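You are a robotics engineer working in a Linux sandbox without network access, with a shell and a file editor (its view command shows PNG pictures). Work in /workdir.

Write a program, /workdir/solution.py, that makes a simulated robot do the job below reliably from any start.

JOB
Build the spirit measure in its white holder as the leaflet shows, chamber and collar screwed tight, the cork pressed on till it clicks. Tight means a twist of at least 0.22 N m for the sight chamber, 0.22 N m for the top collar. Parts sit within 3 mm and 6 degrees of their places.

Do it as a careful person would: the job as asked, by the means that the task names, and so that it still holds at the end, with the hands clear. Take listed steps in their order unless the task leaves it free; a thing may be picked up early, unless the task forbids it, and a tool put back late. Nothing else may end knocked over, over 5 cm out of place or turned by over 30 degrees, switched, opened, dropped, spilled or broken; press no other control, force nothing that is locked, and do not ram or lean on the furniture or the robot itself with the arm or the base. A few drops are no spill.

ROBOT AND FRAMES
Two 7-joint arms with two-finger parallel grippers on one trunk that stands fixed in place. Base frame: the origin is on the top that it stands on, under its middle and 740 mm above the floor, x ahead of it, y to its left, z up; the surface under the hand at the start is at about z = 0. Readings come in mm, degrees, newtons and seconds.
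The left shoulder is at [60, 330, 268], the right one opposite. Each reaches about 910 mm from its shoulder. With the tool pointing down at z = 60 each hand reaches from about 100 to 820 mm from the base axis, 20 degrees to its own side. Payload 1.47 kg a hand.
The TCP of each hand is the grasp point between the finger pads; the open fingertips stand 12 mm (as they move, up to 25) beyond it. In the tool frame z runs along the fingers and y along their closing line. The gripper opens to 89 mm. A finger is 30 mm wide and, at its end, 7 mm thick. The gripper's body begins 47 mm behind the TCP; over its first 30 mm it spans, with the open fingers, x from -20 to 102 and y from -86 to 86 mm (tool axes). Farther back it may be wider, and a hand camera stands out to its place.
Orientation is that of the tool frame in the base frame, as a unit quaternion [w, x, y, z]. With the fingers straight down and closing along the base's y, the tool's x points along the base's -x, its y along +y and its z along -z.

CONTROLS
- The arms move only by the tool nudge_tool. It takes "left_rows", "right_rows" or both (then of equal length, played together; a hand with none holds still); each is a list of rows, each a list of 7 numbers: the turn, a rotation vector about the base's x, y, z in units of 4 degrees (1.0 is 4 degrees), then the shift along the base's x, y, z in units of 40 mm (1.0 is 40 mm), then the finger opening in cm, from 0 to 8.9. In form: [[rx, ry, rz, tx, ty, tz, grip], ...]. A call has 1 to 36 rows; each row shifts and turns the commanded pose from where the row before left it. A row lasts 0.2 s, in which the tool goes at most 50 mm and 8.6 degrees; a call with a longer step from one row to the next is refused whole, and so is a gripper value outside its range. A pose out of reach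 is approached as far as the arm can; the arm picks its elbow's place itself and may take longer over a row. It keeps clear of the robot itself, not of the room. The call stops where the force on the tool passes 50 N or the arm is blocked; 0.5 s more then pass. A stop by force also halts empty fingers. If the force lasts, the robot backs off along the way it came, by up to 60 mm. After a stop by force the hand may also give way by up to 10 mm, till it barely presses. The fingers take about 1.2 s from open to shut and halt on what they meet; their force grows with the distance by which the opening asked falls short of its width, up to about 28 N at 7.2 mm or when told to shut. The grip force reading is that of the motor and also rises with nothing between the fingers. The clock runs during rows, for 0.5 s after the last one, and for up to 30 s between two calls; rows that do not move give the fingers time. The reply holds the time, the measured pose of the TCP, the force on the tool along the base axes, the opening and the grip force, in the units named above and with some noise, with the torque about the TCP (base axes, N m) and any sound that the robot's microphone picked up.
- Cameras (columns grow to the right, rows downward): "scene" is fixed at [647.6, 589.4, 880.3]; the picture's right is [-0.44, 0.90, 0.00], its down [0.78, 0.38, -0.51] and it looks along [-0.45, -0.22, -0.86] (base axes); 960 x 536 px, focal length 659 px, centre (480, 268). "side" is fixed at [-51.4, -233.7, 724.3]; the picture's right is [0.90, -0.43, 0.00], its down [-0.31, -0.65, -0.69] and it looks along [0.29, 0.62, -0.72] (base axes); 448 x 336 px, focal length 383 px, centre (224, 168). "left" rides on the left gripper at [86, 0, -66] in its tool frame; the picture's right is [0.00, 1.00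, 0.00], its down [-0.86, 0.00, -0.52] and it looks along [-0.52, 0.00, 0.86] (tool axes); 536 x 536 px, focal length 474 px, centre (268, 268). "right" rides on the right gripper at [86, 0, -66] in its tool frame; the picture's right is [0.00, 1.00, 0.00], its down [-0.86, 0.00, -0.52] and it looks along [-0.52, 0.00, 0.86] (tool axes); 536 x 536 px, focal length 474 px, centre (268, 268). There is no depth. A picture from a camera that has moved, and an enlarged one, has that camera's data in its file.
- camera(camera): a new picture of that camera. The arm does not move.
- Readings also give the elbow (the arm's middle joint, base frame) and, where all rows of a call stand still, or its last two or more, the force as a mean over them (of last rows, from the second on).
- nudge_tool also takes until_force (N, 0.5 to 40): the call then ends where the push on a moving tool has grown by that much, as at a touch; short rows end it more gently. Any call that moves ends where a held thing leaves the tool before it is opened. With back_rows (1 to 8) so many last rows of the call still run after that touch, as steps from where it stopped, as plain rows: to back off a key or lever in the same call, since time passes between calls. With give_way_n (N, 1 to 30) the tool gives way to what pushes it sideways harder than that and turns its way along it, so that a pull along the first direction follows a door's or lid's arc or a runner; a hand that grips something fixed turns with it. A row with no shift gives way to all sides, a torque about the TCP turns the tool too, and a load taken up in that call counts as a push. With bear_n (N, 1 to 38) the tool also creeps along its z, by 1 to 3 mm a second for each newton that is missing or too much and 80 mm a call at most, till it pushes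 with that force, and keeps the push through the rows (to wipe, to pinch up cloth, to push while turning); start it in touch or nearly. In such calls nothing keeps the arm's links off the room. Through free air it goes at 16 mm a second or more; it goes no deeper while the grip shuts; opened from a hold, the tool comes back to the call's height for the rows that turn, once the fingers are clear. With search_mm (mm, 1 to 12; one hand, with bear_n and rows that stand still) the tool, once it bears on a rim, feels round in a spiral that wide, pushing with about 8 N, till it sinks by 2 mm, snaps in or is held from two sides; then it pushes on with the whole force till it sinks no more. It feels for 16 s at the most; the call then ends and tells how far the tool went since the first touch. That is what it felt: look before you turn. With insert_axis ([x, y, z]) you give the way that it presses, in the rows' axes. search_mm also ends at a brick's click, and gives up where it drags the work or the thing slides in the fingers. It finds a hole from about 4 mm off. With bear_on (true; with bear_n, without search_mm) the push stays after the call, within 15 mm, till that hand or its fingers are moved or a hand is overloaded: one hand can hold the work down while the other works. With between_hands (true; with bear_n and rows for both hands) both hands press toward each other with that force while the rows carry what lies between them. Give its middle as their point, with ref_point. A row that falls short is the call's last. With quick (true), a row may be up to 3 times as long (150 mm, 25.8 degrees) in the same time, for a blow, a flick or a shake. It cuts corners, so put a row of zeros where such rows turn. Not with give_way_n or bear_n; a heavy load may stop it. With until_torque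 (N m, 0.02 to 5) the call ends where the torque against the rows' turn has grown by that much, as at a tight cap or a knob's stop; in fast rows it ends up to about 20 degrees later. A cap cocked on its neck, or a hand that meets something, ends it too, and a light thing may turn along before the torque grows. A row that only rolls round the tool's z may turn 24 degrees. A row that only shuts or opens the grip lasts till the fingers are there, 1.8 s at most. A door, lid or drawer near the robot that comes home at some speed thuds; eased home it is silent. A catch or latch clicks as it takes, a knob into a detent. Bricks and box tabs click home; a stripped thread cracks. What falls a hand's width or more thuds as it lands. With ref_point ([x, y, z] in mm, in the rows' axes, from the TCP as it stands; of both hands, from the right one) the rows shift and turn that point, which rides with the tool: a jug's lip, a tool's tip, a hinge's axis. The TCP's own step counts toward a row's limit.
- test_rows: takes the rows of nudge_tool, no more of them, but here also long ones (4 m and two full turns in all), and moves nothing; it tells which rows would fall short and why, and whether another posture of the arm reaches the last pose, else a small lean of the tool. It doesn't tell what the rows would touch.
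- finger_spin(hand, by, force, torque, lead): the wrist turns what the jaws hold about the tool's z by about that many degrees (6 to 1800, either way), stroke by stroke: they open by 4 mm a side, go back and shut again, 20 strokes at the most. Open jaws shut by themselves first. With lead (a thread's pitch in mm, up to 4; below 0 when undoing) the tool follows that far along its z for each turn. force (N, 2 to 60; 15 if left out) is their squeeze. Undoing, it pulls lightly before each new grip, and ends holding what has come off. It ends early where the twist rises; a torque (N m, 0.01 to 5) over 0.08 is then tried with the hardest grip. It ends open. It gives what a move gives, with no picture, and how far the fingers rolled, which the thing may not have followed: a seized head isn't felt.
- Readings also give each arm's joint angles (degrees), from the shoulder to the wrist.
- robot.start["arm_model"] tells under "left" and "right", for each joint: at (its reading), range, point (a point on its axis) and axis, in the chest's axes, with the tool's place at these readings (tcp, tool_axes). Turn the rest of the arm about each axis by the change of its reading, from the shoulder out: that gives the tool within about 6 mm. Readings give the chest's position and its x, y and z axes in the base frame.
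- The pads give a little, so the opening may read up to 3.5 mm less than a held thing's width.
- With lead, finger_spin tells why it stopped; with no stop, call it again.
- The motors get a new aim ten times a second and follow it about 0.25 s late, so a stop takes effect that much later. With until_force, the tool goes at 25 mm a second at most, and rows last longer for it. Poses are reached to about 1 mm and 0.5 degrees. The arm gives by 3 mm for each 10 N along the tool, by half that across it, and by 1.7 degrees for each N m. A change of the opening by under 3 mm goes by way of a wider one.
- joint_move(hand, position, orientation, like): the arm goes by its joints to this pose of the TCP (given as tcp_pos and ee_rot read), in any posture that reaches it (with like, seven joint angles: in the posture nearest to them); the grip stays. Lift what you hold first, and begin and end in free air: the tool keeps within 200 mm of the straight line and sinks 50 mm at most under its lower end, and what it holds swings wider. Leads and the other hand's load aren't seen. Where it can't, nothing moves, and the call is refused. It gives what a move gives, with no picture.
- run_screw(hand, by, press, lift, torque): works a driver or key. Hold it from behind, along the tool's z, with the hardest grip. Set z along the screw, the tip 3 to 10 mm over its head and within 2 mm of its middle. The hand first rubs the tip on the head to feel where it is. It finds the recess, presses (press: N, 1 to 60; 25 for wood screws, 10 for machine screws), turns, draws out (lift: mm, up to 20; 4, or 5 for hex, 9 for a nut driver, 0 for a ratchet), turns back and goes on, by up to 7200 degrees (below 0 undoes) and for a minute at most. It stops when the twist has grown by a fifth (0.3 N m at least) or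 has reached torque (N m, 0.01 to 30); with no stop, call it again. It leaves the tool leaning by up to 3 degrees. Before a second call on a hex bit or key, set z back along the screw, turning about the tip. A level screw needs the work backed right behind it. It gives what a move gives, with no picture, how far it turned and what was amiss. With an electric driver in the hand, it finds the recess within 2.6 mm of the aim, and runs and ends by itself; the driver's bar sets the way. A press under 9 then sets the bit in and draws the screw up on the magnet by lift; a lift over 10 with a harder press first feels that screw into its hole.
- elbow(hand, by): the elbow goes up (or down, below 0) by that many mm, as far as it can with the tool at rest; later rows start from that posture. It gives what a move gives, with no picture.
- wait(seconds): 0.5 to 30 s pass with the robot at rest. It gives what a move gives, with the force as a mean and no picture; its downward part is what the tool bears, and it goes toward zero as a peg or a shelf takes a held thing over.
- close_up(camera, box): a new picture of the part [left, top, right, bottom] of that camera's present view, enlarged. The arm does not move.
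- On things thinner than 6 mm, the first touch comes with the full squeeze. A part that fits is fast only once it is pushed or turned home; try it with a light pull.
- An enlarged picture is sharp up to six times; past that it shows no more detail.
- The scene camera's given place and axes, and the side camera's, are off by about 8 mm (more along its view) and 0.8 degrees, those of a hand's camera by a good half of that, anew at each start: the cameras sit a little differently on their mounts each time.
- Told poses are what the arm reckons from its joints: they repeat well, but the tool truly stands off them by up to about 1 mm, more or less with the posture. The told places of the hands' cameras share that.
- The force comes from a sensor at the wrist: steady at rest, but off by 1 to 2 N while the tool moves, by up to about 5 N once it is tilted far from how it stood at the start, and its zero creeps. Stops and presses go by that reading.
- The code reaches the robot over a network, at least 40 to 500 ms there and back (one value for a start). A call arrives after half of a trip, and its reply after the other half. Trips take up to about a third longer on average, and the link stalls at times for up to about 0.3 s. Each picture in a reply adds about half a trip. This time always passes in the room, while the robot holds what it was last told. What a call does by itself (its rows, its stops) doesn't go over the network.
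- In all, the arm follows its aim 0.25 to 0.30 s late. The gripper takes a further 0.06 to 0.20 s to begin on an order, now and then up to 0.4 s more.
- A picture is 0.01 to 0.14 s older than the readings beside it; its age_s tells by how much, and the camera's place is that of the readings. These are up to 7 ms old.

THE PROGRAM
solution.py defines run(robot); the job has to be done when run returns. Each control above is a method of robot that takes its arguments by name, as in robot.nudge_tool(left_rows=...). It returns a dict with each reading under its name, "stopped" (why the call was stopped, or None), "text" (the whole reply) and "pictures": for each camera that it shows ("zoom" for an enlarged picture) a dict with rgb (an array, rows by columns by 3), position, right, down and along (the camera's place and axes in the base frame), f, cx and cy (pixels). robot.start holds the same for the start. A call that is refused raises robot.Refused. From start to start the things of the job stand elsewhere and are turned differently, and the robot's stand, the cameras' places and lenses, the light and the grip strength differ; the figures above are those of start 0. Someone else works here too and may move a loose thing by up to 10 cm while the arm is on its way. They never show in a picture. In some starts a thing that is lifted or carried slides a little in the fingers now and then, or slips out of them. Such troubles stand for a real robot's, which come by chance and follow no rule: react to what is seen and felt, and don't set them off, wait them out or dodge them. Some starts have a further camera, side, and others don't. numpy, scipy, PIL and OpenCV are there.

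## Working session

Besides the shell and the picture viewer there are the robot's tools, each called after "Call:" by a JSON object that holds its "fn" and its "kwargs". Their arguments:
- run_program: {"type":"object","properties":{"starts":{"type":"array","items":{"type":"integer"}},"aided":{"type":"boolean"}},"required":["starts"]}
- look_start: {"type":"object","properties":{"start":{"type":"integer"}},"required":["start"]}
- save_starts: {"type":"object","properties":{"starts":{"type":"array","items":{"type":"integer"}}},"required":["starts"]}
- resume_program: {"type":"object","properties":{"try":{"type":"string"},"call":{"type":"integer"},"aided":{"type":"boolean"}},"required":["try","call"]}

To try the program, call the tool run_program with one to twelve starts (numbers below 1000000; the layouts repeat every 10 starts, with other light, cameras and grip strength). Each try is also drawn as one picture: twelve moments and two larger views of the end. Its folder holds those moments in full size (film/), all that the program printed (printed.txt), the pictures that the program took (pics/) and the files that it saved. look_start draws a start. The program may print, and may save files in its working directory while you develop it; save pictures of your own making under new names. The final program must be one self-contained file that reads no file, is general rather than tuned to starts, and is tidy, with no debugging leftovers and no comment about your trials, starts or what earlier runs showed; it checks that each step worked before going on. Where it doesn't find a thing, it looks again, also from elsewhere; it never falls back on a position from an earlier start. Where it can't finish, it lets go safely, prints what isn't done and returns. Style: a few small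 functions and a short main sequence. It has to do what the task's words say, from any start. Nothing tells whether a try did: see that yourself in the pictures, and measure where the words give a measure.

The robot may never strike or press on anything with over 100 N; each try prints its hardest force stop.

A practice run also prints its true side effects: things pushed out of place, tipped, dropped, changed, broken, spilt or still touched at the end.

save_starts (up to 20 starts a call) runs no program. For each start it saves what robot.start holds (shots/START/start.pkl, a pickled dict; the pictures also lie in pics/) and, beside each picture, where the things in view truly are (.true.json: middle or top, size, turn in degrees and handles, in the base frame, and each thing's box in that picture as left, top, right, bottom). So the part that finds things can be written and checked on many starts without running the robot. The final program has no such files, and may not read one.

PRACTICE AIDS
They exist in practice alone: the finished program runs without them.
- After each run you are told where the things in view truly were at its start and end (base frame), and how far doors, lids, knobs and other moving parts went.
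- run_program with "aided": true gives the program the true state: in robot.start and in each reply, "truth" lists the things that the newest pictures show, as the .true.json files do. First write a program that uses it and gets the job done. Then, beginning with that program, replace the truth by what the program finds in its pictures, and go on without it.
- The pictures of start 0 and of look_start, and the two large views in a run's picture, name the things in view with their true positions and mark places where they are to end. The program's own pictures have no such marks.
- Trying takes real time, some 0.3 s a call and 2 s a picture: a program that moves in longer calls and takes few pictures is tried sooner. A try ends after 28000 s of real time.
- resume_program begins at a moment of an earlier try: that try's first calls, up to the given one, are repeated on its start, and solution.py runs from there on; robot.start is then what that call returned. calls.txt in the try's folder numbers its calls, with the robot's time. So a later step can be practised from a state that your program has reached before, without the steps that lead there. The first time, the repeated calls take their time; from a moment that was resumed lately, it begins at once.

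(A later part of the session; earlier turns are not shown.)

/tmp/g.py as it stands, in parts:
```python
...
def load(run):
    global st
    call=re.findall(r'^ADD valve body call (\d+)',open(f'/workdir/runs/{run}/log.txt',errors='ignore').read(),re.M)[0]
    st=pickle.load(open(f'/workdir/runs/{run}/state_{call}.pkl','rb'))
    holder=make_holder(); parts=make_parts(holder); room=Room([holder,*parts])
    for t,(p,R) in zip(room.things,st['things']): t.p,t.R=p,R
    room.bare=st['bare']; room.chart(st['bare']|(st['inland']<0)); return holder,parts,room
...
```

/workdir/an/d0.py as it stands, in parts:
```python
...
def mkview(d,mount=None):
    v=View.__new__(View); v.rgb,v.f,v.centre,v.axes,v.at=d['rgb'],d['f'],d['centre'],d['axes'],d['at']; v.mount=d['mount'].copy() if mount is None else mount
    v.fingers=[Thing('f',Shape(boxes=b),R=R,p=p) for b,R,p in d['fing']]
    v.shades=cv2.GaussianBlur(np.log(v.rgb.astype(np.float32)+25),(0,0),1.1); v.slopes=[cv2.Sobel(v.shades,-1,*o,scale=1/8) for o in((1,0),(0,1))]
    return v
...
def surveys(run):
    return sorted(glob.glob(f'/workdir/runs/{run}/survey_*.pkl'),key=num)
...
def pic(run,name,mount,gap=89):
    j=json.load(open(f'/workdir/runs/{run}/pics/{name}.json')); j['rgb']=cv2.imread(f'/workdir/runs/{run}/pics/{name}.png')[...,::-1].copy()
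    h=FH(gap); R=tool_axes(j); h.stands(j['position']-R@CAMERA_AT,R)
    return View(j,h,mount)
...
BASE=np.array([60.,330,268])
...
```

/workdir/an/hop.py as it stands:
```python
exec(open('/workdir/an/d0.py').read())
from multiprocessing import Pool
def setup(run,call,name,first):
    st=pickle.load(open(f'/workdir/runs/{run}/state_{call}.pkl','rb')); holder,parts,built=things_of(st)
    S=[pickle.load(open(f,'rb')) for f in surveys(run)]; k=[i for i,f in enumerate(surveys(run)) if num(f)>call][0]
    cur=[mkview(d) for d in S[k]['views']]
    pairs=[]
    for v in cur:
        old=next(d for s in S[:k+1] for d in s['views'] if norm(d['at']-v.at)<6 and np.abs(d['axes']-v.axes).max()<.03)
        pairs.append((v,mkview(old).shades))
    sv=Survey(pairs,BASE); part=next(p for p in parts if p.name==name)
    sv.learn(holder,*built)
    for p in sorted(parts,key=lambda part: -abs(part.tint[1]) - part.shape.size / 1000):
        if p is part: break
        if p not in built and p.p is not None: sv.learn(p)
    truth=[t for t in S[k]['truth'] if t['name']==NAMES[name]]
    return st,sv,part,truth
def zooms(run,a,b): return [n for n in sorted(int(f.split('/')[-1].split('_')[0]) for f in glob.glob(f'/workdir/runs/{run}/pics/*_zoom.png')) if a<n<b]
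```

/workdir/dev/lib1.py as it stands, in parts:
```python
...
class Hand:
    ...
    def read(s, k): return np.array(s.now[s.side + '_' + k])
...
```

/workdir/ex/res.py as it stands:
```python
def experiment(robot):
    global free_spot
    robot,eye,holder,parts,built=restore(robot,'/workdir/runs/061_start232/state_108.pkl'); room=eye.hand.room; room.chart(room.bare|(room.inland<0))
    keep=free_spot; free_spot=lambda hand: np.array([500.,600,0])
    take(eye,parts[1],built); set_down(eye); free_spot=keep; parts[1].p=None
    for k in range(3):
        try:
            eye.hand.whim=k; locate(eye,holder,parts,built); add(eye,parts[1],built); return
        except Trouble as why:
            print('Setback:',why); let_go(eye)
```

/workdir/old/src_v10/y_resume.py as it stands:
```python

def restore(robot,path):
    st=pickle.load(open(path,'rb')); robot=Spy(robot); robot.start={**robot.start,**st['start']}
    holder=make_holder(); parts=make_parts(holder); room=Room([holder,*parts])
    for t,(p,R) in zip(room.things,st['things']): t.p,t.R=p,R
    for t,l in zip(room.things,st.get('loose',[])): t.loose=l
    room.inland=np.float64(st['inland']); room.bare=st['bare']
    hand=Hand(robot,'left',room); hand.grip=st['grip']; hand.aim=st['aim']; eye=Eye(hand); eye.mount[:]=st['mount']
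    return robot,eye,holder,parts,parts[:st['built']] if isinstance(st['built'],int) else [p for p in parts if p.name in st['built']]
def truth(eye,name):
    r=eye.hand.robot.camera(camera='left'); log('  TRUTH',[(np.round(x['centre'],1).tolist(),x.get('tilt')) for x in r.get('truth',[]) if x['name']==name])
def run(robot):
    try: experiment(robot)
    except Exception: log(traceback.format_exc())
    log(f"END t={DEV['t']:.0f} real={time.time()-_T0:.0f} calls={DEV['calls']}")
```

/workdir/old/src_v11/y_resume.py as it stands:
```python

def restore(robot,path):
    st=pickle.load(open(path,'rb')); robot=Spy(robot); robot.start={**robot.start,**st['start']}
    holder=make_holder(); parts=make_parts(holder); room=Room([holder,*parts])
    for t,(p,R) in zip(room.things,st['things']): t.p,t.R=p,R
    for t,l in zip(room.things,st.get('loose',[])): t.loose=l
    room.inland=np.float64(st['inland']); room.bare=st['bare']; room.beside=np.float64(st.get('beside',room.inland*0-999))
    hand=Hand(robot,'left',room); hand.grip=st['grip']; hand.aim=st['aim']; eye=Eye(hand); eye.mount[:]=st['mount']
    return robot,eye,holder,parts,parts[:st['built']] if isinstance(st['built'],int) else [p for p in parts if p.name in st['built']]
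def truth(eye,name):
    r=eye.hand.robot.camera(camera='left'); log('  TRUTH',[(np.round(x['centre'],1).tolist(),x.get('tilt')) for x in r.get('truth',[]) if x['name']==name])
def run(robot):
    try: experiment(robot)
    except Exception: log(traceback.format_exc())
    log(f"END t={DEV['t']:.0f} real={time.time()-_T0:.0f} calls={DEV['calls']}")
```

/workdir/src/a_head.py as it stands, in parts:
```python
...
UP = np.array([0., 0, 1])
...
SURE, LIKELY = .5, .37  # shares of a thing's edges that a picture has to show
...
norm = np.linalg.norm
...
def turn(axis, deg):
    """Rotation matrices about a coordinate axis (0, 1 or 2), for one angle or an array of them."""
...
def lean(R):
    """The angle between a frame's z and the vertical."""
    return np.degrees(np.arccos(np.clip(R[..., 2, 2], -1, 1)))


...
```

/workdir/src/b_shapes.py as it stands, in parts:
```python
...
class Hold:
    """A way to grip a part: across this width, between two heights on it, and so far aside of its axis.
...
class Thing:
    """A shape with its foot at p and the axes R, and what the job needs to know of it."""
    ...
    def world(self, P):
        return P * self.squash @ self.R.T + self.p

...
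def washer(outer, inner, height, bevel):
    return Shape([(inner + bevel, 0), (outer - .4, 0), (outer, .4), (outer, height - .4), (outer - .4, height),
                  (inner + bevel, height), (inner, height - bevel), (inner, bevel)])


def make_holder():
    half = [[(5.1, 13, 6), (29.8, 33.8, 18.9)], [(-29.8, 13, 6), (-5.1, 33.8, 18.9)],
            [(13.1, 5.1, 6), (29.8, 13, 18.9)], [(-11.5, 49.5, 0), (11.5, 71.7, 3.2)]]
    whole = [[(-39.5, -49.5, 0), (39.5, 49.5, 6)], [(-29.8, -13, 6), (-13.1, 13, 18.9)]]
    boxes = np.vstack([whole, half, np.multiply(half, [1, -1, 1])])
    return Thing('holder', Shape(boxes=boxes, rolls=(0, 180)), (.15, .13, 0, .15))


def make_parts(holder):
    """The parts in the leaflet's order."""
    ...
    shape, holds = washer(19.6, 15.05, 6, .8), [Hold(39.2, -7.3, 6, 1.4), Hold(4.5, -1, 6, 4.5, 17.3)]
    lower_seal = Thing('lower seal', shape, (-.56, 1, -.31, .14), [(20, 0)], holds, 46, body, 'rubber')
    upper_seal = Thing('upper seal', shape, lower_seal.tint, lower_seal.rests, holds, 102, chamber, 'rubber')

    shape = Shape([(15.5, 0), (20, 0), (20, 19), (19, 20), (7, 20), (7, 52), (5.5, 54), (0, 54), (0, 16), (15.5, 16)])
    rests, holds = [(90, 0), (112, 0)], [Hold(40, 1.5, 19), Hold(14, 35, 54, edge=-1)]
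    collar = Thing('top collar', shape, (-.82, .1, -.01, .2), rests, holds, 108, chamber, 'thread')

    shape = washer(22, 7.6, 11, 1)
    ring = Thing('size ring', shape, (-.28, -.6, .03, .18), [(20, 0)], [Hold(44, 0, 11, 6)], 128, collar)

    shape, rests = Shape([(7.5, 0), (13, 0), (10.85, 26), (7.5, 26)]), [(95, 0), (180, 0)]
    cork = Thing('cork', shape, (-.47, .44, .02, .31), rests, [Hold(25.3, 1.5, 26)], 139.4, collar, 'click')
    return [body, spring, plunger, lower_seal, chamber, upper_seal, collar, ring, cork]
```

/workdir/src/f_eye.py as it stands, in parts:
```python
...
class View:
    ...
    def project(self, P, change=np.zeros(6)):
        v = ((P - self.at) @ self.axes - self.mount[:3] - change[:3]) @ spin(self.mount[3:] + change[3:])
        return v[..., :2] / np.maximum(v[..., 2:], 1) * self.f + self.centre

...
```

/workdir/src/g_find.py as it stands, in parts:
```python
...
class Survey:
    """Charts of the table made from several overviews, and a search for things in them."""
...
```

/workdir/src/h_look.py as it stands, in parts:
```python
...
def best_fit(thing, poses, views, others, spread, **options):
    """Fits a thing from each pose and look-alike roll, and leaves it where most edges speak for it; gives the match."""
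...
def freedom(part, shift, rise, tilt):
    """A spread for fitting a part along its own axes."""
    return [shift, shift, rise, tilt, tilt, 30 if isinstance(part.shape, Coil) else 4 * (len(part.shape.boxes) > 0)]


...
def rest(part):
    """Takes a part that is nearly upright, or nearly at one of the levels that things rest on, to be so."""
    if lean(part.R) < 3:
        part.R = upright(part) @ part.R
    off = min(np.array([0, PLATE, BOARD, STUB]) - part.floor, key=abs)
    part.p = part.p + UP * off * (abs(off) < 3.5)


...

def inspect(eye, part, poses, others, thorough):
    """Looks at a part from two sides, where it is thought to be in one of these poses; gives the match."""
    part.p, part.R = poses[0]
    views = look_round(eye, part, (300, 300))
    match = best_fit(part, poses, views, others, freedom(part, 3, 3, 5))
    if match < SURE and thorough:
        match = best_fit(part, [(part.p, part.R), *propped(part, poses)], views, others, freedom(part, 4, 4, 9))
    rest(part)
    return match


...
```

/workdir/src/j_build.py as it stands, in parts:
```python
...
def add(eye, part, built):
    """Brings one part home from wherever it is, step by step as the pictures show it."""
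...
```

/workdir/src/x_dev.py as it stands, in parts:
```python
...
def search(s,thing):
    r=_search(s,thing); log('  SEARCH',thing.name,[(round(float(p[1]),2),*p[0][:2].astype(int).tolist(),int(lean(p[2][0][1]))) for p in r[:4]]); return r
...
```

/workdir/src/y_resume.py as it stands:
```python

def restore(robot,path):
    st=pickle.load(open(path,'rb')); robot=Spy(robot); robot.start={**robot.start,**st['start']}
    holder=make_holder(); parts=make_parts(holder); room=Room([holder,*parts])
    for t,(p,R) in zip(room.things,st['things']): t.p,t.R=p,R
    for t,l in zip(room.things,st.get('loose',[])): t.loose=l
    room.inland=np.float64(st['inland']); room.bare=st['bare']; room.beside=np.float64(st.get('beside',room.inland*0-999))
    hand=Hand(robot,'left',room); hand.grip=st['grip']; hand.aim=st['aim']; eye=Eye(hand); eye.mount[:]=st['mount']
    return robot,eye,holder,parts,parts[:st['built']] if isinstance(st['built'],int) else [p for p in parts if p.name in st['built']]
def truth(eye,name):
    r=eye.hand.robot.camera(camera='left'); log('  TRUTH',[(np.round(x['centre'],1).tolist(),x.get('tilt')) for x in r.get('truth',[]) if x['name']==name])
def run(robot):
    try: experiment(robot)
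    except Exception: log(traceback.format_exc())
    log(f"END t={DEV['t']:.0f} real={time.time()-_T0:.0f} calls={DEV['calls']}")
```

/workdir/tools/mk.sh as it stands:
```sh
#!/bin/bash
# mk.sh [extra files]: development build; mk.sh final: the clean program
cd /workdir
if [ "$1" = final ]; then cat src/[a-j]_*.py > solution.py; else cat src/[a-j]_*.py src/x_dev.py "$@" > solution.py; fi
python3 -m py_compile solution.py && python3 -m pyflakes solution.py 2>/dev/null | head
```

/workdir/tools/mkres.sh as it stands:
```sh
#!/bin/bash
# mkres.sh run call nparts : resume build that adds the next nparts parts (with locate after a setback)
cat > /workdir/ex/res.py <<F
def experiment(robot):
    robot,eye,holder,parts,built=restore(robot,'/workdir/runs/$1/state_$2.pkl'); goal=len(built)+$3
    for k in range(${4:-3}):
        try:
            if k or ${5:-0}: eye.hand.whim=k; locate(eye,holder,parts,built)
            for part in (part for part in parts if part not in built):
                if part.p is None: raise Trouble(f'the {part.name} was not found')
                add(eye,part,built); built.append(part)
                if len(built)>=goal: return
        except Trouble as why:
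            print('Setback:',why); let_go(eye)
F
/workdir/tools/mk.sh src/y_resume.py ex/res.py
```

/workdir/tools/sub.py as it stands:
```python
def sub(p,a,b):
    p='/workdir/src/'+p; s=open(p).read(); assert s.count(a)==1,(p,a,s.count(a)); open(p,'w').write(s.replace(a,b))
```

View /tmp/a.png

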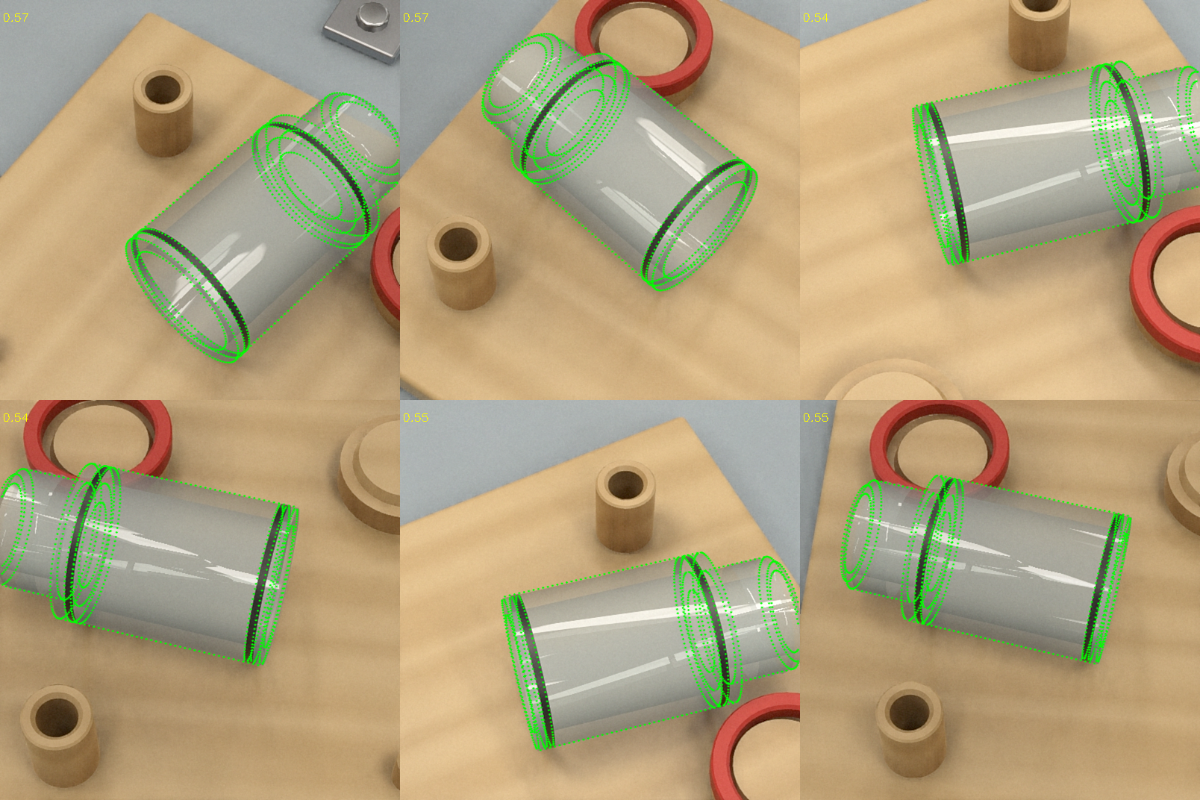

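```bash
cd /workdir && python3 - <<'E'
exec(open('tools/sub.py').read())
sub('h_look.py','''def inspect(eye, part, poses, others, thorough):''','''def end_for_end(part):
    """Poses like the part's own, but turned end for end, at steps along its axis."""
    return [(part.world(UP * z), part.R @ turn(0, 180)) for z in np.linspace(.6, 1.2, 7) * part.shape.height]


def inspect(eye, part, poses, others, thorough):''')
sub('h_look.py','''freedom(part, 4, 4, 9))
    rest(part)''','''freedom(part, 4, 4, 9))
    if match < SURE and part.shape.height > 20 and abs(part.R[2, 2]) < .5:
        match = best_fit(part, [(part.p, part.R), *end_for_end(part)], views, others, freedom(part, 3, 3, 5))
    rest(part)''')
sub('b_shapes.py','''    shape = washer(22, 7.6, 11, 1)
    ring = Thing('size ring', shape, (-.28, -.6, .03, .18), [(20, 0)], [Hold(44, 0, 11, 6)], 128, collar)''','''    shape, rests = washer(22, 7.6, 11, 1), [(20, 0), (90, 0)]
    ring = Thing('size ring', shape, (-.28, -.6, .03, .18), rests, [Hold(44, 0, 11, 6)], 128, collar)''')
E
cat > an/hop3.py <<'E'
exec(open('/workdir/an/hop.py').read())
def job(a):
    run,name,call,nxt,rank=a
    st,sv,part,truth=setup(run,call,name,0); places=[p for _,_,p in sv.search(part)[:6]]
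    Z=zooms(run,call,nxt); poses=places[rank]; part.p,part.R=poses[0]; mid=part.middle
    V=[pic(run,f'{n:03d}_zoom',st['mount'].copy()) for n in Z]
    d=[norm(v.project(mid)-np.array(v.rgb.shape[:2])/2) for v in V]
    i=int(np.argmin(np.add(d[:-1],d[1:]))); views=V[i:i+2]; t=time.time()
    global look_round
    look_round=lambda *a:views
    m=inspect(None,part,poses,sv.known,True); c=part.world((part.shape.rims.max(0)+part.shape.rims.min(0))/2)
    return a,Z[i],round(d[i]+d[i+1]),round(m,2),round(norm(c-truth[-1]['centre'])),round(lean(part.R)),round(time.time()-t)
J=[('068_start257','sight chamber',c,n,0) for c,n in((964,1021),(1098,1170),(897,964),(835,897),(768,835),(699,768))]+[('068_start250','size ring',c,n,0) for c,n in((605,673),(673,729),(1014,1100))]
with Pool(2) as P:
    for r in P.imap(job,J): print(r,flush=True)
E
OMP_NUM_THREADS=1 timeout 500 python3 an/hop3.py
```

```text
(('068_start257', 'sight chamber', 964, 1021, 0), 1007, 22, 0.57, 1, 90, 20)
(('068_start257', 'sight chamber', 1098, 1170, 0), 1143, 62, 0.55, 2, 90, 19)
(('068_start257', 'sight chamber', 897, 964, 0), 940, 104, 0.24, 8, 57, 17)
(('068_start257', 'sight chamber', 835, 897, 0), 879, 55, 0.56, 1, 90, 20)
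(('068_start257', 'sight chamber', 768, 835, 0), 789, 115, 0.27, 20, 114, 20)
(('068_start257', 'sight chamber', 699, 768, 0), 731, 36, 0.55, 2, 90, 20)
(('068_start250', 'size ring', 605, 673, 0), 619, 169, 0.35, 10, 116, 11)
(('068_start250', 'size ring', 673, 729, 0), 695, 181, 0.8, 1, 90, 2)
(('068_start250', 'size ring', 1014, 1100, 0), 1054, 100, 0.8, 1, 90, 2)
```

```bash
cd /workdir && cat > an/hop4.py <<'E'
exec(open('/workdir/an/hop.py').read())
def job(run):
    out=[]
    for f in surveys(run)[:2]:
        S=pickle.load(open(f,'rb')); V=[mkview(d) for d in S['views']]; sv=Survey([(v,v.shades) for v in V],BASE)
        holder=make_holder(); ring=make_parts(holder)[7]; tr=[t for t in S['truth'] if t['name']=='size ring']
        if not tr or tr[-1]['centre'][2]>60: continue
        pl=sv.search(ring); out.append((round(norm(pl[0][0][:2]-tr[-1]['centre'][:2])),round(float(pl[0][1]),2),round(float(pl[1][1]),2),[int(lean(R)) for p,R in pl[0][2]]))
    return run,out
runs=[r.split('/')[-1] for r in sorted(glob.glob('/workdir/runs/06[368]_*')) if surveys(r.split('/')[-1])]
with Pool(2) as P:
    for r in P.imap(job,runs): print(r,flush=True)
E
OMP_NUM_THREADS=1 timeout 300 python3 an/hop4.py; d=runs/068_start254; grep -E "^LOCATE|SEARCH valve|FIT inspect.*valve body" $d/log.txt | sed -E 's/\[0\.[0-9.,]*\]//' | awk '/LOCATE/{print} /SEARCH/{print} /FIT/{match($0,/ERR=\[[^]]*\]/); print "   ",$5,$6,substr($0,RSTART,RLENGTH)}' | head -40; python3 - <<'E'
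import cv2,numpy as np
ims=[cv2.resize(cv2.imread(f'/workdir/runs/068_start254/v{n}.jpg'),(420,420)) for n in (197,198,201,202)]
cv2.imwrite('/tmp/a.png',np.hstack(ims))
E
```

```text
('063_start224', [(4, 0.33, 0.15, [19, 19, 0, 19, 19])])
('066_start240', [(3, 0.48, 0.18, [19, 19, 19, 0, 19])])
('066_start243', [(4, 0.47, 0.2, [0, 19, 19, 19, 19])])
('066_start244', [(9, 0.45, 0.12, [0, 19, 19, 19, 19]), (3, 0.44, 0.13, [19, 19, 19, 19, 0])])
('066_start245', [(8, 0.38, 0.11, [19, 0, 19, 19, 19])])
('066_start246', [(8, 0.34, 0.06, [0, 19, 19, 19, 19])])
('066_start248', [(2, 0.52, 0.14, [19, 19, 0, 19, 19])])
('068_start250', [(4, 0.49, 0.13, [0, 19, 19, 19, 19]), (2, 0.43, 0.14, [0, 19, 19, 19, 19])])
('068_start251', [(4, 0.44, 0.19, [0, 19, 19, 19, 19]), (2, 0.44, 0.14, [0, 19, 19, 19, 19])])
('068_start254', [(5, 0.41, 0.16, [19, 19, 19, 19, 19]), (4, 0.33, 0.18, [19, 19, 19, 19, 0])])
('068_start255', [(10, 0.42, 0.1, [0, 19, 19, 19, 19]), (4, 0.41, 0.14, [19, 19, 19, 19, 19])])
('068_start257', [(7, 0.53, 0.16, [0, 19, 19, 19, 19]), (4, 0.31, 0.15, [0, 19, 19, 19, 19])])
('068_start258', [(2, 0.49, 0.21, [19, 0, 19, 19, 19]), (3, 0.39, 0.14, [0, 19, 19, 19, 19])])
LOCATE holder call 3 t=5 real=3
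  SEARCH valve body [(0.34, 100, 222, 0), (0.26, 370, 190, 0), (0.21, 428, 476, 0), (0.2, 422, 498, 0)]
    v15 m=0.66 ERR=[ 0.5 -0.7 -0.3]
LOCATE holder call 109 t=233 real=336
  SEARCH valve body [(0.51, 264, 314, 103), (0.47, 244, 308, 0), (0.47, 272, 294, 116), (0.46, 250, 330, 0)]
    v29 m=0.21 ERR=[ -2.  -10.3   9.8]
    v31 m=0.22 ERR=[ -5.2 -10.3  -3.8]
    v33 m=0.22 ERR=[-21.3   9.9   5.8]
    v35 m=0.25 ERR=[-27.  -16.4   1.5]
    v37 m=0.24 ERR=[  4.8 -11.4   8. ]
    v39 m=0.26 ERR=[  4.5 -11.3   5.3]
    v41 m=0.25 ERR=[-9.8 19.1  4.4]
    v43 m=0.26 ERR=[ 2.9 14.4 15.8]
    v45 m=0.22 ERR=[14.  -3.9 19. ]
LOCATE holder call 181 t=494 real=866
  SEARCH valve body [(0.26, 312, 348, 103), (0.25, 264, 298, 0), (0.24, 370, 194, 0), (0.23, 272, 312, 0)]
    v53 m=0.24 ERR=[53.6 28.1  8.2]
    v55 m=0.27 ERR=[48.2 28.9 -7.2]
    v57 m=0.25 ERR=[  6.2 -14.6  13.8]
    v59 m=0.26 ERR=[ 10.6 -14.5  -1.1]
    v61 m=0.26 ERR=[  98.2 -118.4   12.8]
    v63 m=0.27 ERR=[  98.7 -118.2   13. ]
    v65 m=0.19 ERR=[-4.5  4.9 21.4]
    v67 m=0.21 ERR=[ 2.6 17.5 16.9]
    v69 m=0.22 ERR=[30.7 47.2 12.3]
LOCATE holder call 249 t=730 real=1231
  SEARCH valve body [(0.51, 270, 308, 103), (0.49, 256, 326, 0), (0.47, 242, 306, 0), (0.46, 264, 330, 0)]
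    v75 m=0.20 ERR=[ -4.4 -13.2  11.1]
    v77 m=0.23 ERR=[-6.7 -9.4  5.1]
    v79 m=0.20 ERR=[-5.4  4.8 29.1]
    v81 m=0.20 ERR=[-9.4 -0.2  0.2]
    v83 m=0.18 ERR=[-30.7  -2.2   1.8]
    v85 m=0.24 ERR=[-21.7  -3.8  -1.9]
    v87 m=0.19 ERR=[-3.8 16.3 23.8]
    v89 m=0.21 ERR=[ 15.8 -13.6  13.2]
    v91 m=0.19 ERR=[26.1 11.4  3.2]
LOCATE holder call 321 t=995 real=1711
  SEARCH valve body [(0.27, 306, 348, 103), (0.26, 258, 300, 103), (0.25, 370, 194, 0), (0.25, -8, 338, 0)]
    v99 m=0.18 ERR=[50.2 34.9  1.3]
    v101 m=0.33 ERR=[47.  26.6 -0.9]
```

View /tmp/a.png

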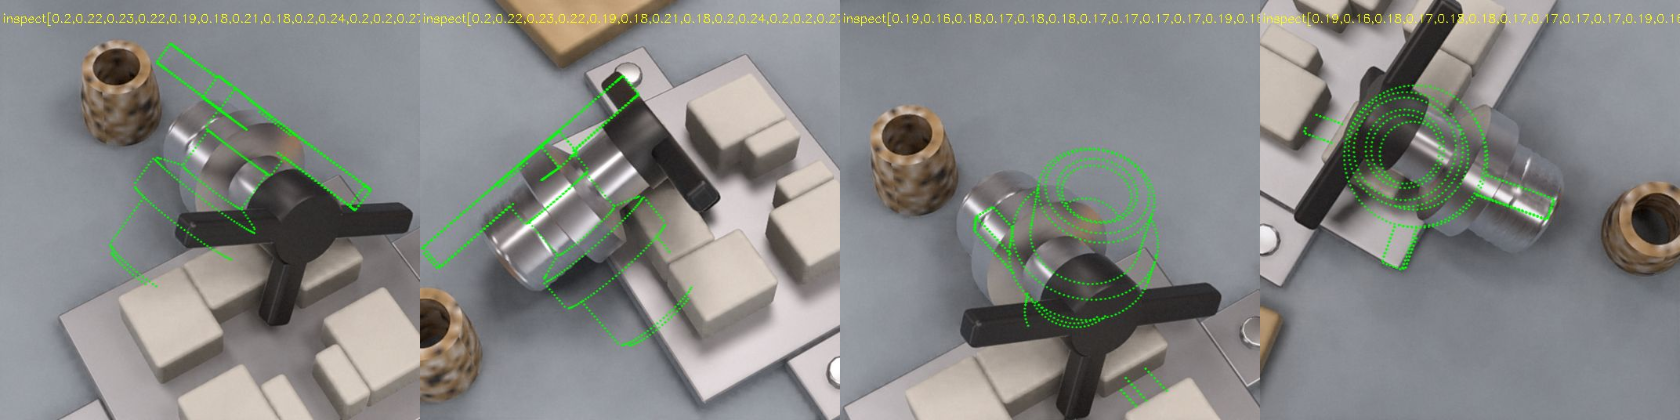

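```bash
cd /workdir && cp -r src old/src_v12 && tools/mkres.sh 068_start250 673 1 4 1
```

```text
(no output)
```

Call:
{"fn": "resume_program", "kwargs": {"try": "068_start250", "call": 673, "aided": true}}

```text
start 250: the program ran to its end; ended at 1606 s after 80 calls; force stops 0; side effects: none; picture: runs/069_start250/film.png
truly, at the start (base frame, mm): valve body middle [121.0, 202.0, 30.0], turned -70.0 degrees; valve spring middle [196.0, 595.0, 13.0], turned -118.0 degrees; plunger middle [147.0, 558.0, 25.0], turned 119.0 degrees; chamber seal middle [318.0, 580.0, 21.0], turned -3.0 degrees; chamber seal middle [314.0, 500.0, 21.0], turned -3.0 degrees; size ring middle [389.0, 370.0, 6.0], turned -146.0 degrees; sight chamber middle [221.0, 296.0, 34.0], turned -58.0 degrees; top collar middle [97.0, 79.0, 27.0], turned 56.0 degrees; bottle cork middle [216.0, 356.0, 13.0], turned -73.0 degrees; shaker leaflet middle [559.0, -230.0, 133.0], turned -90.0 degrees; shaker mat middle [255.0, -15.0, 3.0], turned -90.0 degrees; drying board middle [356.0, 537.0, 16.0], turned -93.0 degrees; small shaker middle [250.0, -203.0, 68.0], turned -90.0 degrees; measure leaflet middle [611.0, 313.0, 133.0], turned -89.0 degrees; divider middle [380.0, 695.0, 34.0], turned 180.0 degrees; divider rest middle [380.0, 695.0, 10.0], turned 180.0 degrees
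truly, at the end (base frame, mm): valve body middle [312.0, 350.0, 36.0], turned -89.0 degrees; valve spring middle [305.0, 350.0, 65.0], turned -177.0 degrees; plunger middle [305.0, 350.0, 83.0], turned -168.0 degrees; chamber seal middle [306.0, 351.0, 49.0], turned -48.0 degrees; chamber seal middle [305.0, 350.0, 105.0], turned -60.0 degrees; size ring middle [306.0, 350.0, 134.0], turned -69.0 degrees; sight chamber middle [305.0, 350.0, 86.0], turned -32.0 degrees; top collar middle [305.0, 350.0, 135.0], turned 30.0 degrees; bottle cork middle [216.0, 356.0, 13.0], turned -73.0 degrees; drying board middle [356.0, 537.0, 16.0], turned -93.0 degrees; measure leaflet middle [611.0, 313.0, 133.0], turned -89.0 degrees; grip block middle [335.0, -430.0, 61.0], turned -90.0 degrees; mixing ball middle [335.0, -508.0, 26.0], turned 0.0 degrees; divider middle [380.0, 695.0, 34.0], turned 180.0 degrees; shaker tray middle [285.0, -430.0, 7.0], turned -90.0 degrees; divider rest middle [380.0, 695.0, 10.0], turned 180.0 degrees
```

```bash
cd /workdir && tools/mk.sh final; wc -l solution.py; awk 'length>120' solution.py | wc -l; grep -n -i -E "inject|truth|debug|open\(|pickle|imwrite" solution.py | head -3; cp solution.py old/final_v12.py; md5sum solution.py
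```

```text
1422 solution.py
0
68f48a9f75187418278cb1ddb6c5c5bb  solution.py
```

Call:
{"fn": "run_program", "kwargs": {"starts": [320,321,322,323,324,325]}}

```text
start 320: the program ran to its end; ended at 784 s after 322 calls; force stops 0; side effects: none; picture: runs/070_start320/film.png
truly, at the start (base frame, mm): valve body middle [121.0, 202.0, 30.0], turned -70.0 degrees; valve spring middle [196.0, 595.0, 13.0], turned -118.0 degrees; plunger middle [147.0, 558.0, 25.0], turned 119.0 degrees; chamber seal middle [318.0, 580.0, 21.0], turned -3.0 degrees; chamber seal middle [314.0, 500.0, 21.0], turned -3.0 degrees; size ring middle [389.0, 370.0, 6.0], turned -146.0 degrees; sight chamber middle [221.0, 296.0, 34.0], turned -58.0 degrees; top collar middle [97.0, 79.0, 27.0], turned 56.0 degrees; bottle cork middle [216.0, 356.0, 13.0], turned -73.0 degrees; linen organiser middle [152.0, 860.0, 18.0], turned -180.0 degrees; measure leaflet middle [611.0, 313.0, 133.0], turned -89.0 degrees; shaker mat middle [255.0, -15.0, 3.0], turned -90.0 degrees; shaker leaflet middle [559.0, -230.0, 133.0], turned -90.0 degrees; small shaker middle [250.0, -203.0, 68.0], turned -90.0 degrees; divider middle [380.0, 695.0, 34.0], turned 180.0 degrees; divider rest middle [380.0, 695.0, 10.0], turned 180.0 degrees
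truly, at the end (base frame, mm): valve body middle [311.0, 350.0, 36.0], turned -89.0 degrees; plunger middle [306.0, 349.0, 83.0], turned 60.0 degrees; chamber seal middle [305.0, 350.0, 49.0], turned -47.0 degrees; chamber seal middle [306.0, 350.0, 105.0], turned 25.0 degrees; size ring middle [305.0, 349.0, 134.0], turned -146.0 degrees; sight chamber middle [305.0, 350.0, 86.0], turned -53.0 degrees; top collar middle [305.0, 350.0, 135.0], turned 74.0 degrees; bottle cork middle [305.0, 350.0, 153.0], turned -118.0 degrees; drying board middle [356.0, 537.0, 16.0], turned -93.0 degrees; measure leaflet middle [611.0, 313.0, 133.0], turned -89.0 degrees; grip block middle [335.0, -430.0, 61.0], turned -90.0 degrees; mixing ball middle [335.0, -508.0, 26.0], turned 0.0 degrees; shaker tray middle [285.0, -430.0, 7.0], turned -90.0 degrees; divider middle [380.0, 695.0, 34.0], turned 180.0 degrees; neck seal middle [335.0, -352.0, 9.0], turned 0.0 degrees; divider rest middle [380.0, 695.0, 10.0], turned 180.0 degrees

start 321: the program ran to its end; ended at 766 s after 314 calls; force stops 0; side effects: none; picture: runs/070_start321/film.png
truly, at the start (base frame, mm): valve body middle [99.0, 578.0, 30.0], turned -36.0 degrees; valve spring middle [357.0, 609.0, 13.0], turned -84.0 degrees; plunger middle [362.0, 548.0, 25.0], turned 141.0 degrees; chamber seal middle [214.0, 677.0, 21.0], turned 0.0 degrees; chamber seal middle [214.0, 597.0, 21.0], turned 0.0 degrees; size ring middle [192.0, 466.0, 6.0], turned 9.0 degrees; sight chamber middle [308.0, 305.0, 34.0], turned -45.0 degrees; top collar middle [228.0, 280.0, 27.0], turned 27.0 degrees; bottle cork middle [336.0, 214.0, 13.0], turned -36.0 degrees; shaker leaflet middle [559.0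, -130.0, 133.0], turned -90.0 degrees; small shaker middle [250.0, -103.0, 68.0], turned -90.0 degrees; shaker mat middle [255.0, 85.0, 3.0], turned -90.0 degrees; drying board middle [254.0, 637.0, 16.0], turned -90.0 degrees; linen organiser middle [152.0, 960.0, 18.0], turned -180.0 degrees; neck seal middle [335.0, -252.0, 9.0], turned 0.0 degrees; divider middle [380.0, 795.0, 34.0], turned 180.0 degrees
truly, at the end (base frame, mm): valve body middle [312.0, 450.0, 36.0], turned -89.0 degrees; valve spring middle [305.0, 450.0, 65.0], turned -93.0 degrees; plunger middle [305.0, 450.0, 83.0], turned 129.0 degrees; chamber seal middle [306.0, 450.0, 49.0], turned -44.0 degrees; chamber seal middle [305.0, 450.0, 105.0], turned -59.0 degrees; size ring middle [305.0, 450.0, 134.0], turned -6.0 degrees; sight chamber middle [305.0, 450.0, 86.0], turned -24.0 degrees; top collar middle [305.0, 450.0, 135.0], turned 66.0 degrees; bottle cork middle [305.0, 450.0, 153.0], turned 9.0 degrees; measure leaflet middle [522.0, 441.0, 133.0], turned -94.0 degrees; drying board middle [254.0, 637.0, 16.0], turned -90.0 degrees; grip block middle [335.0, -330.0, 61.0], turned -90.0 degrees; mixing ball middle [335.0, -408.0, 26.0], turned 0.0 degrees; divider middle [380.0, 795.0, 34.0], turned 180.0 degrees; shaker tray middle [285.0, -330.0, 7.0], turned -90.0 degrees; divider rest middle [380.0, 795.0, 10.0], turned 180.0 degrees

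start 322: the program ran to its end; ended at 660 s after 312 calls; force stops 0; side effects: none; picture: runs/070_start322/film.png
truly, at the start (base frame, mm): valve body middle [369.0, 421.0, 30.0], turned 53.0 degrees; valve spring middle [417.0, 565.0, 13.0], turned 12.0 degrees; plunger middle [209.0, 464.0, 25.0], turned 100.0 degrees; chamber seal middle [235.0, 632.0, 21.0], turned -1.0 degrees; chamber seal middle [234.0, 552.0, 21.0], turned -1.0 degrees; size ring middle [151.0, 455.0, 6.0], turned 135.0 degrees; sight chamber middle [395.0, 173.0, 34.0], turned 94.0 degrees; top collar middle [252.0, 317.0, 27.0], turned 144.0 degrees; bottle cork middle [232.0, 257.0, 13.0], turned -166.0 degrees; shaker mat middle [255.0, 35.0, 3.0], turned -90.0 degrees; small shaker middle [250.0, -153.0, 68.0], turned -90.0 degrees; shaker leaflet middle [559.0, -180.0, 133.0], turned -90.0 degrees; linen organiser middle [152.0, 910.0, 18.0], turned -180.0 degrees; measure leaflet middle [572.0, 340.0, 133.0], turned -87.0 degrees; drying board middle [274.0, 591.0, 16.0], turned -91.0 degrees; divider middle [380.0, 745.0, 34.0], turned 180.0 degrees
truly, at the end (base frame, mm): valve body middle [312.0, 400.0, 36.0], turned -89.0 degrees; valve spring middle [306.0, 399.0, 65.0], turned 41.0 degrees; plunger middle [306.0, 399.0, 83.0], turned 71.0 degrees; chamber seal middle [305.0, 399.0, 105.0], turned -47.0 degrees; chamber seal middle [305.0, 399.0, 49.0], turned -31.0 degrees; size ring middle [305.0, 400.0, 134.0], turned 105.0 degrees; sight chamber middle [305.0, 400.0, 86.0], turned 130.0 degrees; top collar middle [305.0, 400.0, 135.0], turned 147.0 degrees; bottle cork middle [305.0, 400.0, 153.0], turned -136.0 degrees; measure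 leaflet middle [572.0, 340.0, 133.0], turned -87.0 degrees; drying board middle [274.0, 591.0, 16.0], turned -91.0 degrees; grip block middle [335.0, -380.0, 61.0], turned -90.0 degrees; mixing ball middle [335.0, -458.0, 26.0], turned 0.0 degrees; shaker tray middle [285.0, -380.0, 7.0], turned -90.0 degrees; divider middle [380.0, 745.0, 34.0], turned 180.0 degrees; divider rest middle [380.0, 745.0, 10.0], turned 180.0 degrees

start 323: the program ran to its end; ended at 941 s after 383 calls; force stops 0; side effects: none; picture: runs/070_start323/film.png
truly, at the start (base frame, mm): valve body middle [371.0, 240.0, 30.0], turned -103.0 degrees; valve spring middle [232.0, 281.0, 13.0], turned 61.0 degrees; plunger middle [366.0, 477.0, 25.0], turned 156.0 degrees; chamber seal middle [222.0, 433.0, 21.0], turned 1.0 degrees; chamber seal middle [224.0, 353.0, 21.0], turned 1.0 degrees; size ring middle [159.0, 109.0, 6.0], turned -174.0 degrees; sight chamber middle [176.0, -11.0, 34.0], turned -133.0 degrees; top collar middle [37.0, 179.0, 27.0], turned -21.0 degrees; bottle cork middle [223.0, 229.0, 13.0], turned -46.0 degrees; measure leaflet middle [578.0, 154.0, 133.0], turned -96.0 degrees; divider middle [380.0, 545.0, 34.0], turned 180.0 degrees; divider rest middle [380.0, 545.0, 10.0], turned 180.0 degrees; straw cup middle [513.0, 550.0, 35.0], turned 0.0 degrees; drying board middle [263.0, 393.0, 16.0], turned -89.0 degrees; shaker mat middle [255.0, -165.0, 3.0], turned -90.0 degrees; green polishing cloth middle [649.0, 617.0, 14.0], its own corners [[731.0, 545.0, 5.0], [714.0, 698.0, 2.0], [568.0, 692.0, 1.0], [579.0, 538.0, 1.0]], 37% lying open
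truly, at the end (base frame, mm): valve body middle [312.0, 200.0, 36.0], turned -89.0 degrees; valve spring middle [305.0, 200.0, 65.0], turned 45.0 degrees; plunger middle [306.0, 200.0, 83.0], turned 98.0 degrees; chamber seal middle [305.0, 200.0, 49.0], turned -61.0 degrees; chamber seal middle [305.0, 200.0, 105.0], turned -14.0 degrees; size ring middle [306.0, 200.0, 134.0], turned -142.0 degrees; sight chamber middle [305.0, 200.0, 86.0], turned -99.0 degrees; top collar middle [305.0, 200.0, 135.0], turned -16.0 degrees; bottle cork middle [305.0, 200.0, 153.0], turned -16.0 degrees; measure leaflet middle [578.0, 154.0, 133.0], turned -96.0 degrees; grip block middle [335.0, -580.0, 61.0], turned -90.0 degrees; drying board middle [263.0, 393.0, 16.0], turned -89.0 degrees; neck seal middle [335.0, -502.0, 9.0], turned 0.0 degrees; small shaker middle [250.0, -353.0, 68.0], turned -90.0 degrees; mixing ball middle [335.0, -658.0, 26.0], turned 0.0 degrees; shaker tray middle [285.0, -580.0, 7.0], turned -90.0 degrees
Setback: the size ring is no longer where it was

start 324: the program ran to its end; ended at 690 s after 324 calls; force stops 0; side effects: none; picture: runs/070_start324/film.png
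truly, at the start (base frame, mm): valve body middle [94.0, 223.0, 30.0], turned 82.0 degrees; valve spring middle [225.0, 561.0, 13.0], turned -162.0 degrees; plunger middle [364.0, 549.0, 25.0], turned -43.0 degrees; chamber seal middle [306.0, 497.0, 21.0], turned 8.0 degrees; chamber seal middle [318.0, 418.0, 21.0], turned 8.0 degrees; size ring middle [425.0, 280.0, 6.0], turned 66.0 degrees; sight chamber middle [368.0, 191.0, 34.0], turned 141.0 degrees; top collar middle [249.0, 122.0, 27.0], turned 150.0 degrees; bottle cork middle [208.0, 301.0, 13.0], turned -6.0 degrees; linen organiser middle [152.0, 810.0, 18.0], turned -180.0 degrees; measure leaflet middle [593.0, 321.0, 133.0], turned -91.0 degrees; shaker mat middle [255.0, -65.0, 3.0], turned -90.0 degrees; divider middle [380.0, 645.0, 34.0], turned 180.0 degrees; divider rest middle [380.0, 645.0, 10.0], turned 180.0 degrees; shaker leaflet middle [559.0, -280.0, 133.0], turned -90.0 degrees
truly, at the end (base frame, mm): valve body middle [312.0, 300.0, 36.0], turned -89.0 degrees; valve spring middle [305.0, 300.0, 65.0], turned 141.0 degrees; plunger middle [305.0, 301.0, 83.0], turned -84.0 degrees; chamber seal middle [305.0, 300.0, 105.0], turned -18.0 degrees; chamber seal middle [304.0, 300.0, 49.0], turned -15.0 degrees; size ring middle [305.0, 300.0, 134.0], turned 66.0 degrees; sight chamber middle [305.0, 300.0, 86.0], turned 146.0 degrees; top collar middle [305.0, 300.0, 135.0], turned 172.0 degrees; bottle cork middle [305.0, 300.0, 153.0], turned 53.0 degrees; measure leaflet middle [593.0, 321.0, 133.0], turned -91.0 degrees; drying board middle [352.0, 463.0, 16.0], turned -82.0 degrees; grip block middle [335.0, -480.0, 61.0], turned -90.0 degrees; mixing ball middle [335.0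, -558.0, 26.0], turned 0.0 degrees; shaker tray middle [285.0, -480.0, 7.0], turned -90.0 degrees; neck seal middle [335.0, -402.0, 9.0], turned 0.0 degrees; divider middle [380.0, 645.0, 34.0], turned 180.0 degrees

start 325: the program ran to its end; ended at 1116 s after 430 calls; force stops 0; side effects: none; picture: runs/070_start325/film.png
truly, at the start (base frame, mm): valve body middle [137.0, 519.0, 30.0], turned -98.0 degrees; valve spring middle [363.0, 798.0, 13.0], turned 42.0 degrees; plunger middle [356.0, 554.0, 25.0], turned -173.0 degrees; chamber seal middle [182.0, 737.0, 21.0], turned 1.0 degrees; chamber seal middle [183.0, 658.0, 21.0], turned 1.0 degrees; size ring middle [55.0, 780.0, 6.0], turned 16.0 degrees; sight chamber middle [341.0, 468.0, 34.0], turned -158.0 degrees; top collar middle [17.0, 547.0, 27.0], turned -166.0 degrees; bottle cork middle [344.0, 303.0, 13.0], turned -99.0 degrees; shaker leaflet middle [509.0, -30.0, 133.0], turned -90.0 degrees; small shaker middle [200.0, -3.0, 68.0], turned -90.0 degrees; drying board middle [222.0, 698.0, 16.0], turned -89.0 degrees; shaker mat middle [205.0, 185.0, 3.0], turned -90.0 degrees; neck seal middle [285.0, -152.0, 9.0], turned 0.0 degrees; grip block middle [285.0, -230.0, 61.0], turned -90.0 degrees; divider middle [330.0, 895.0, 34.0], turned 180.0 degrees
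truly, at the end (base frame, mm): valve body middle [262.0, 550.0, 36.0], turned -89.0 degrees; valve spring middle [255.0, 550.0, 65.0], turned 112.0 degrees; plunger middle [255.0, 551.0, 83.0], turned -142.0 degrees; chamber seal middle [255.0, 550.0, 49.0], turned 50.0 degrees; chamber seal middle [255.0, 550.0, 105.0], turned 45.0 degrees; size ring middle [256.0, 551.0, 134.0], turned 61.0 degrees; sight chamber middle [255.0, 550.0, 86.0], turned -125.0 degrees; top collar middle [255.0, 550.0, 135.0], turned -131.0 degrees; bottle cork middle [255.0, 550.0, 153.0], turned -55.0 degrees; drying board middle [222.0, 698.0, 16.0], turned -89.0 degrees; measure leaflet middle [510.0, 439.0, 133.0], turned -84.0 degrees; divider middle [330.0, 895.0, 34.0], turned 180.0 degrees; mixing ball middle [285.0, -308.0, 26.0], turned 0.0 degrees; divider rest middle [330.0, 895.0, 10.0], turned 180.0 degrees; grip block middle [285.0, -230.0, 61.0], turned -90.0 degrees
Setback: the spring is not in the fingers
Setback: the lower seal is not seen in the fingers
```

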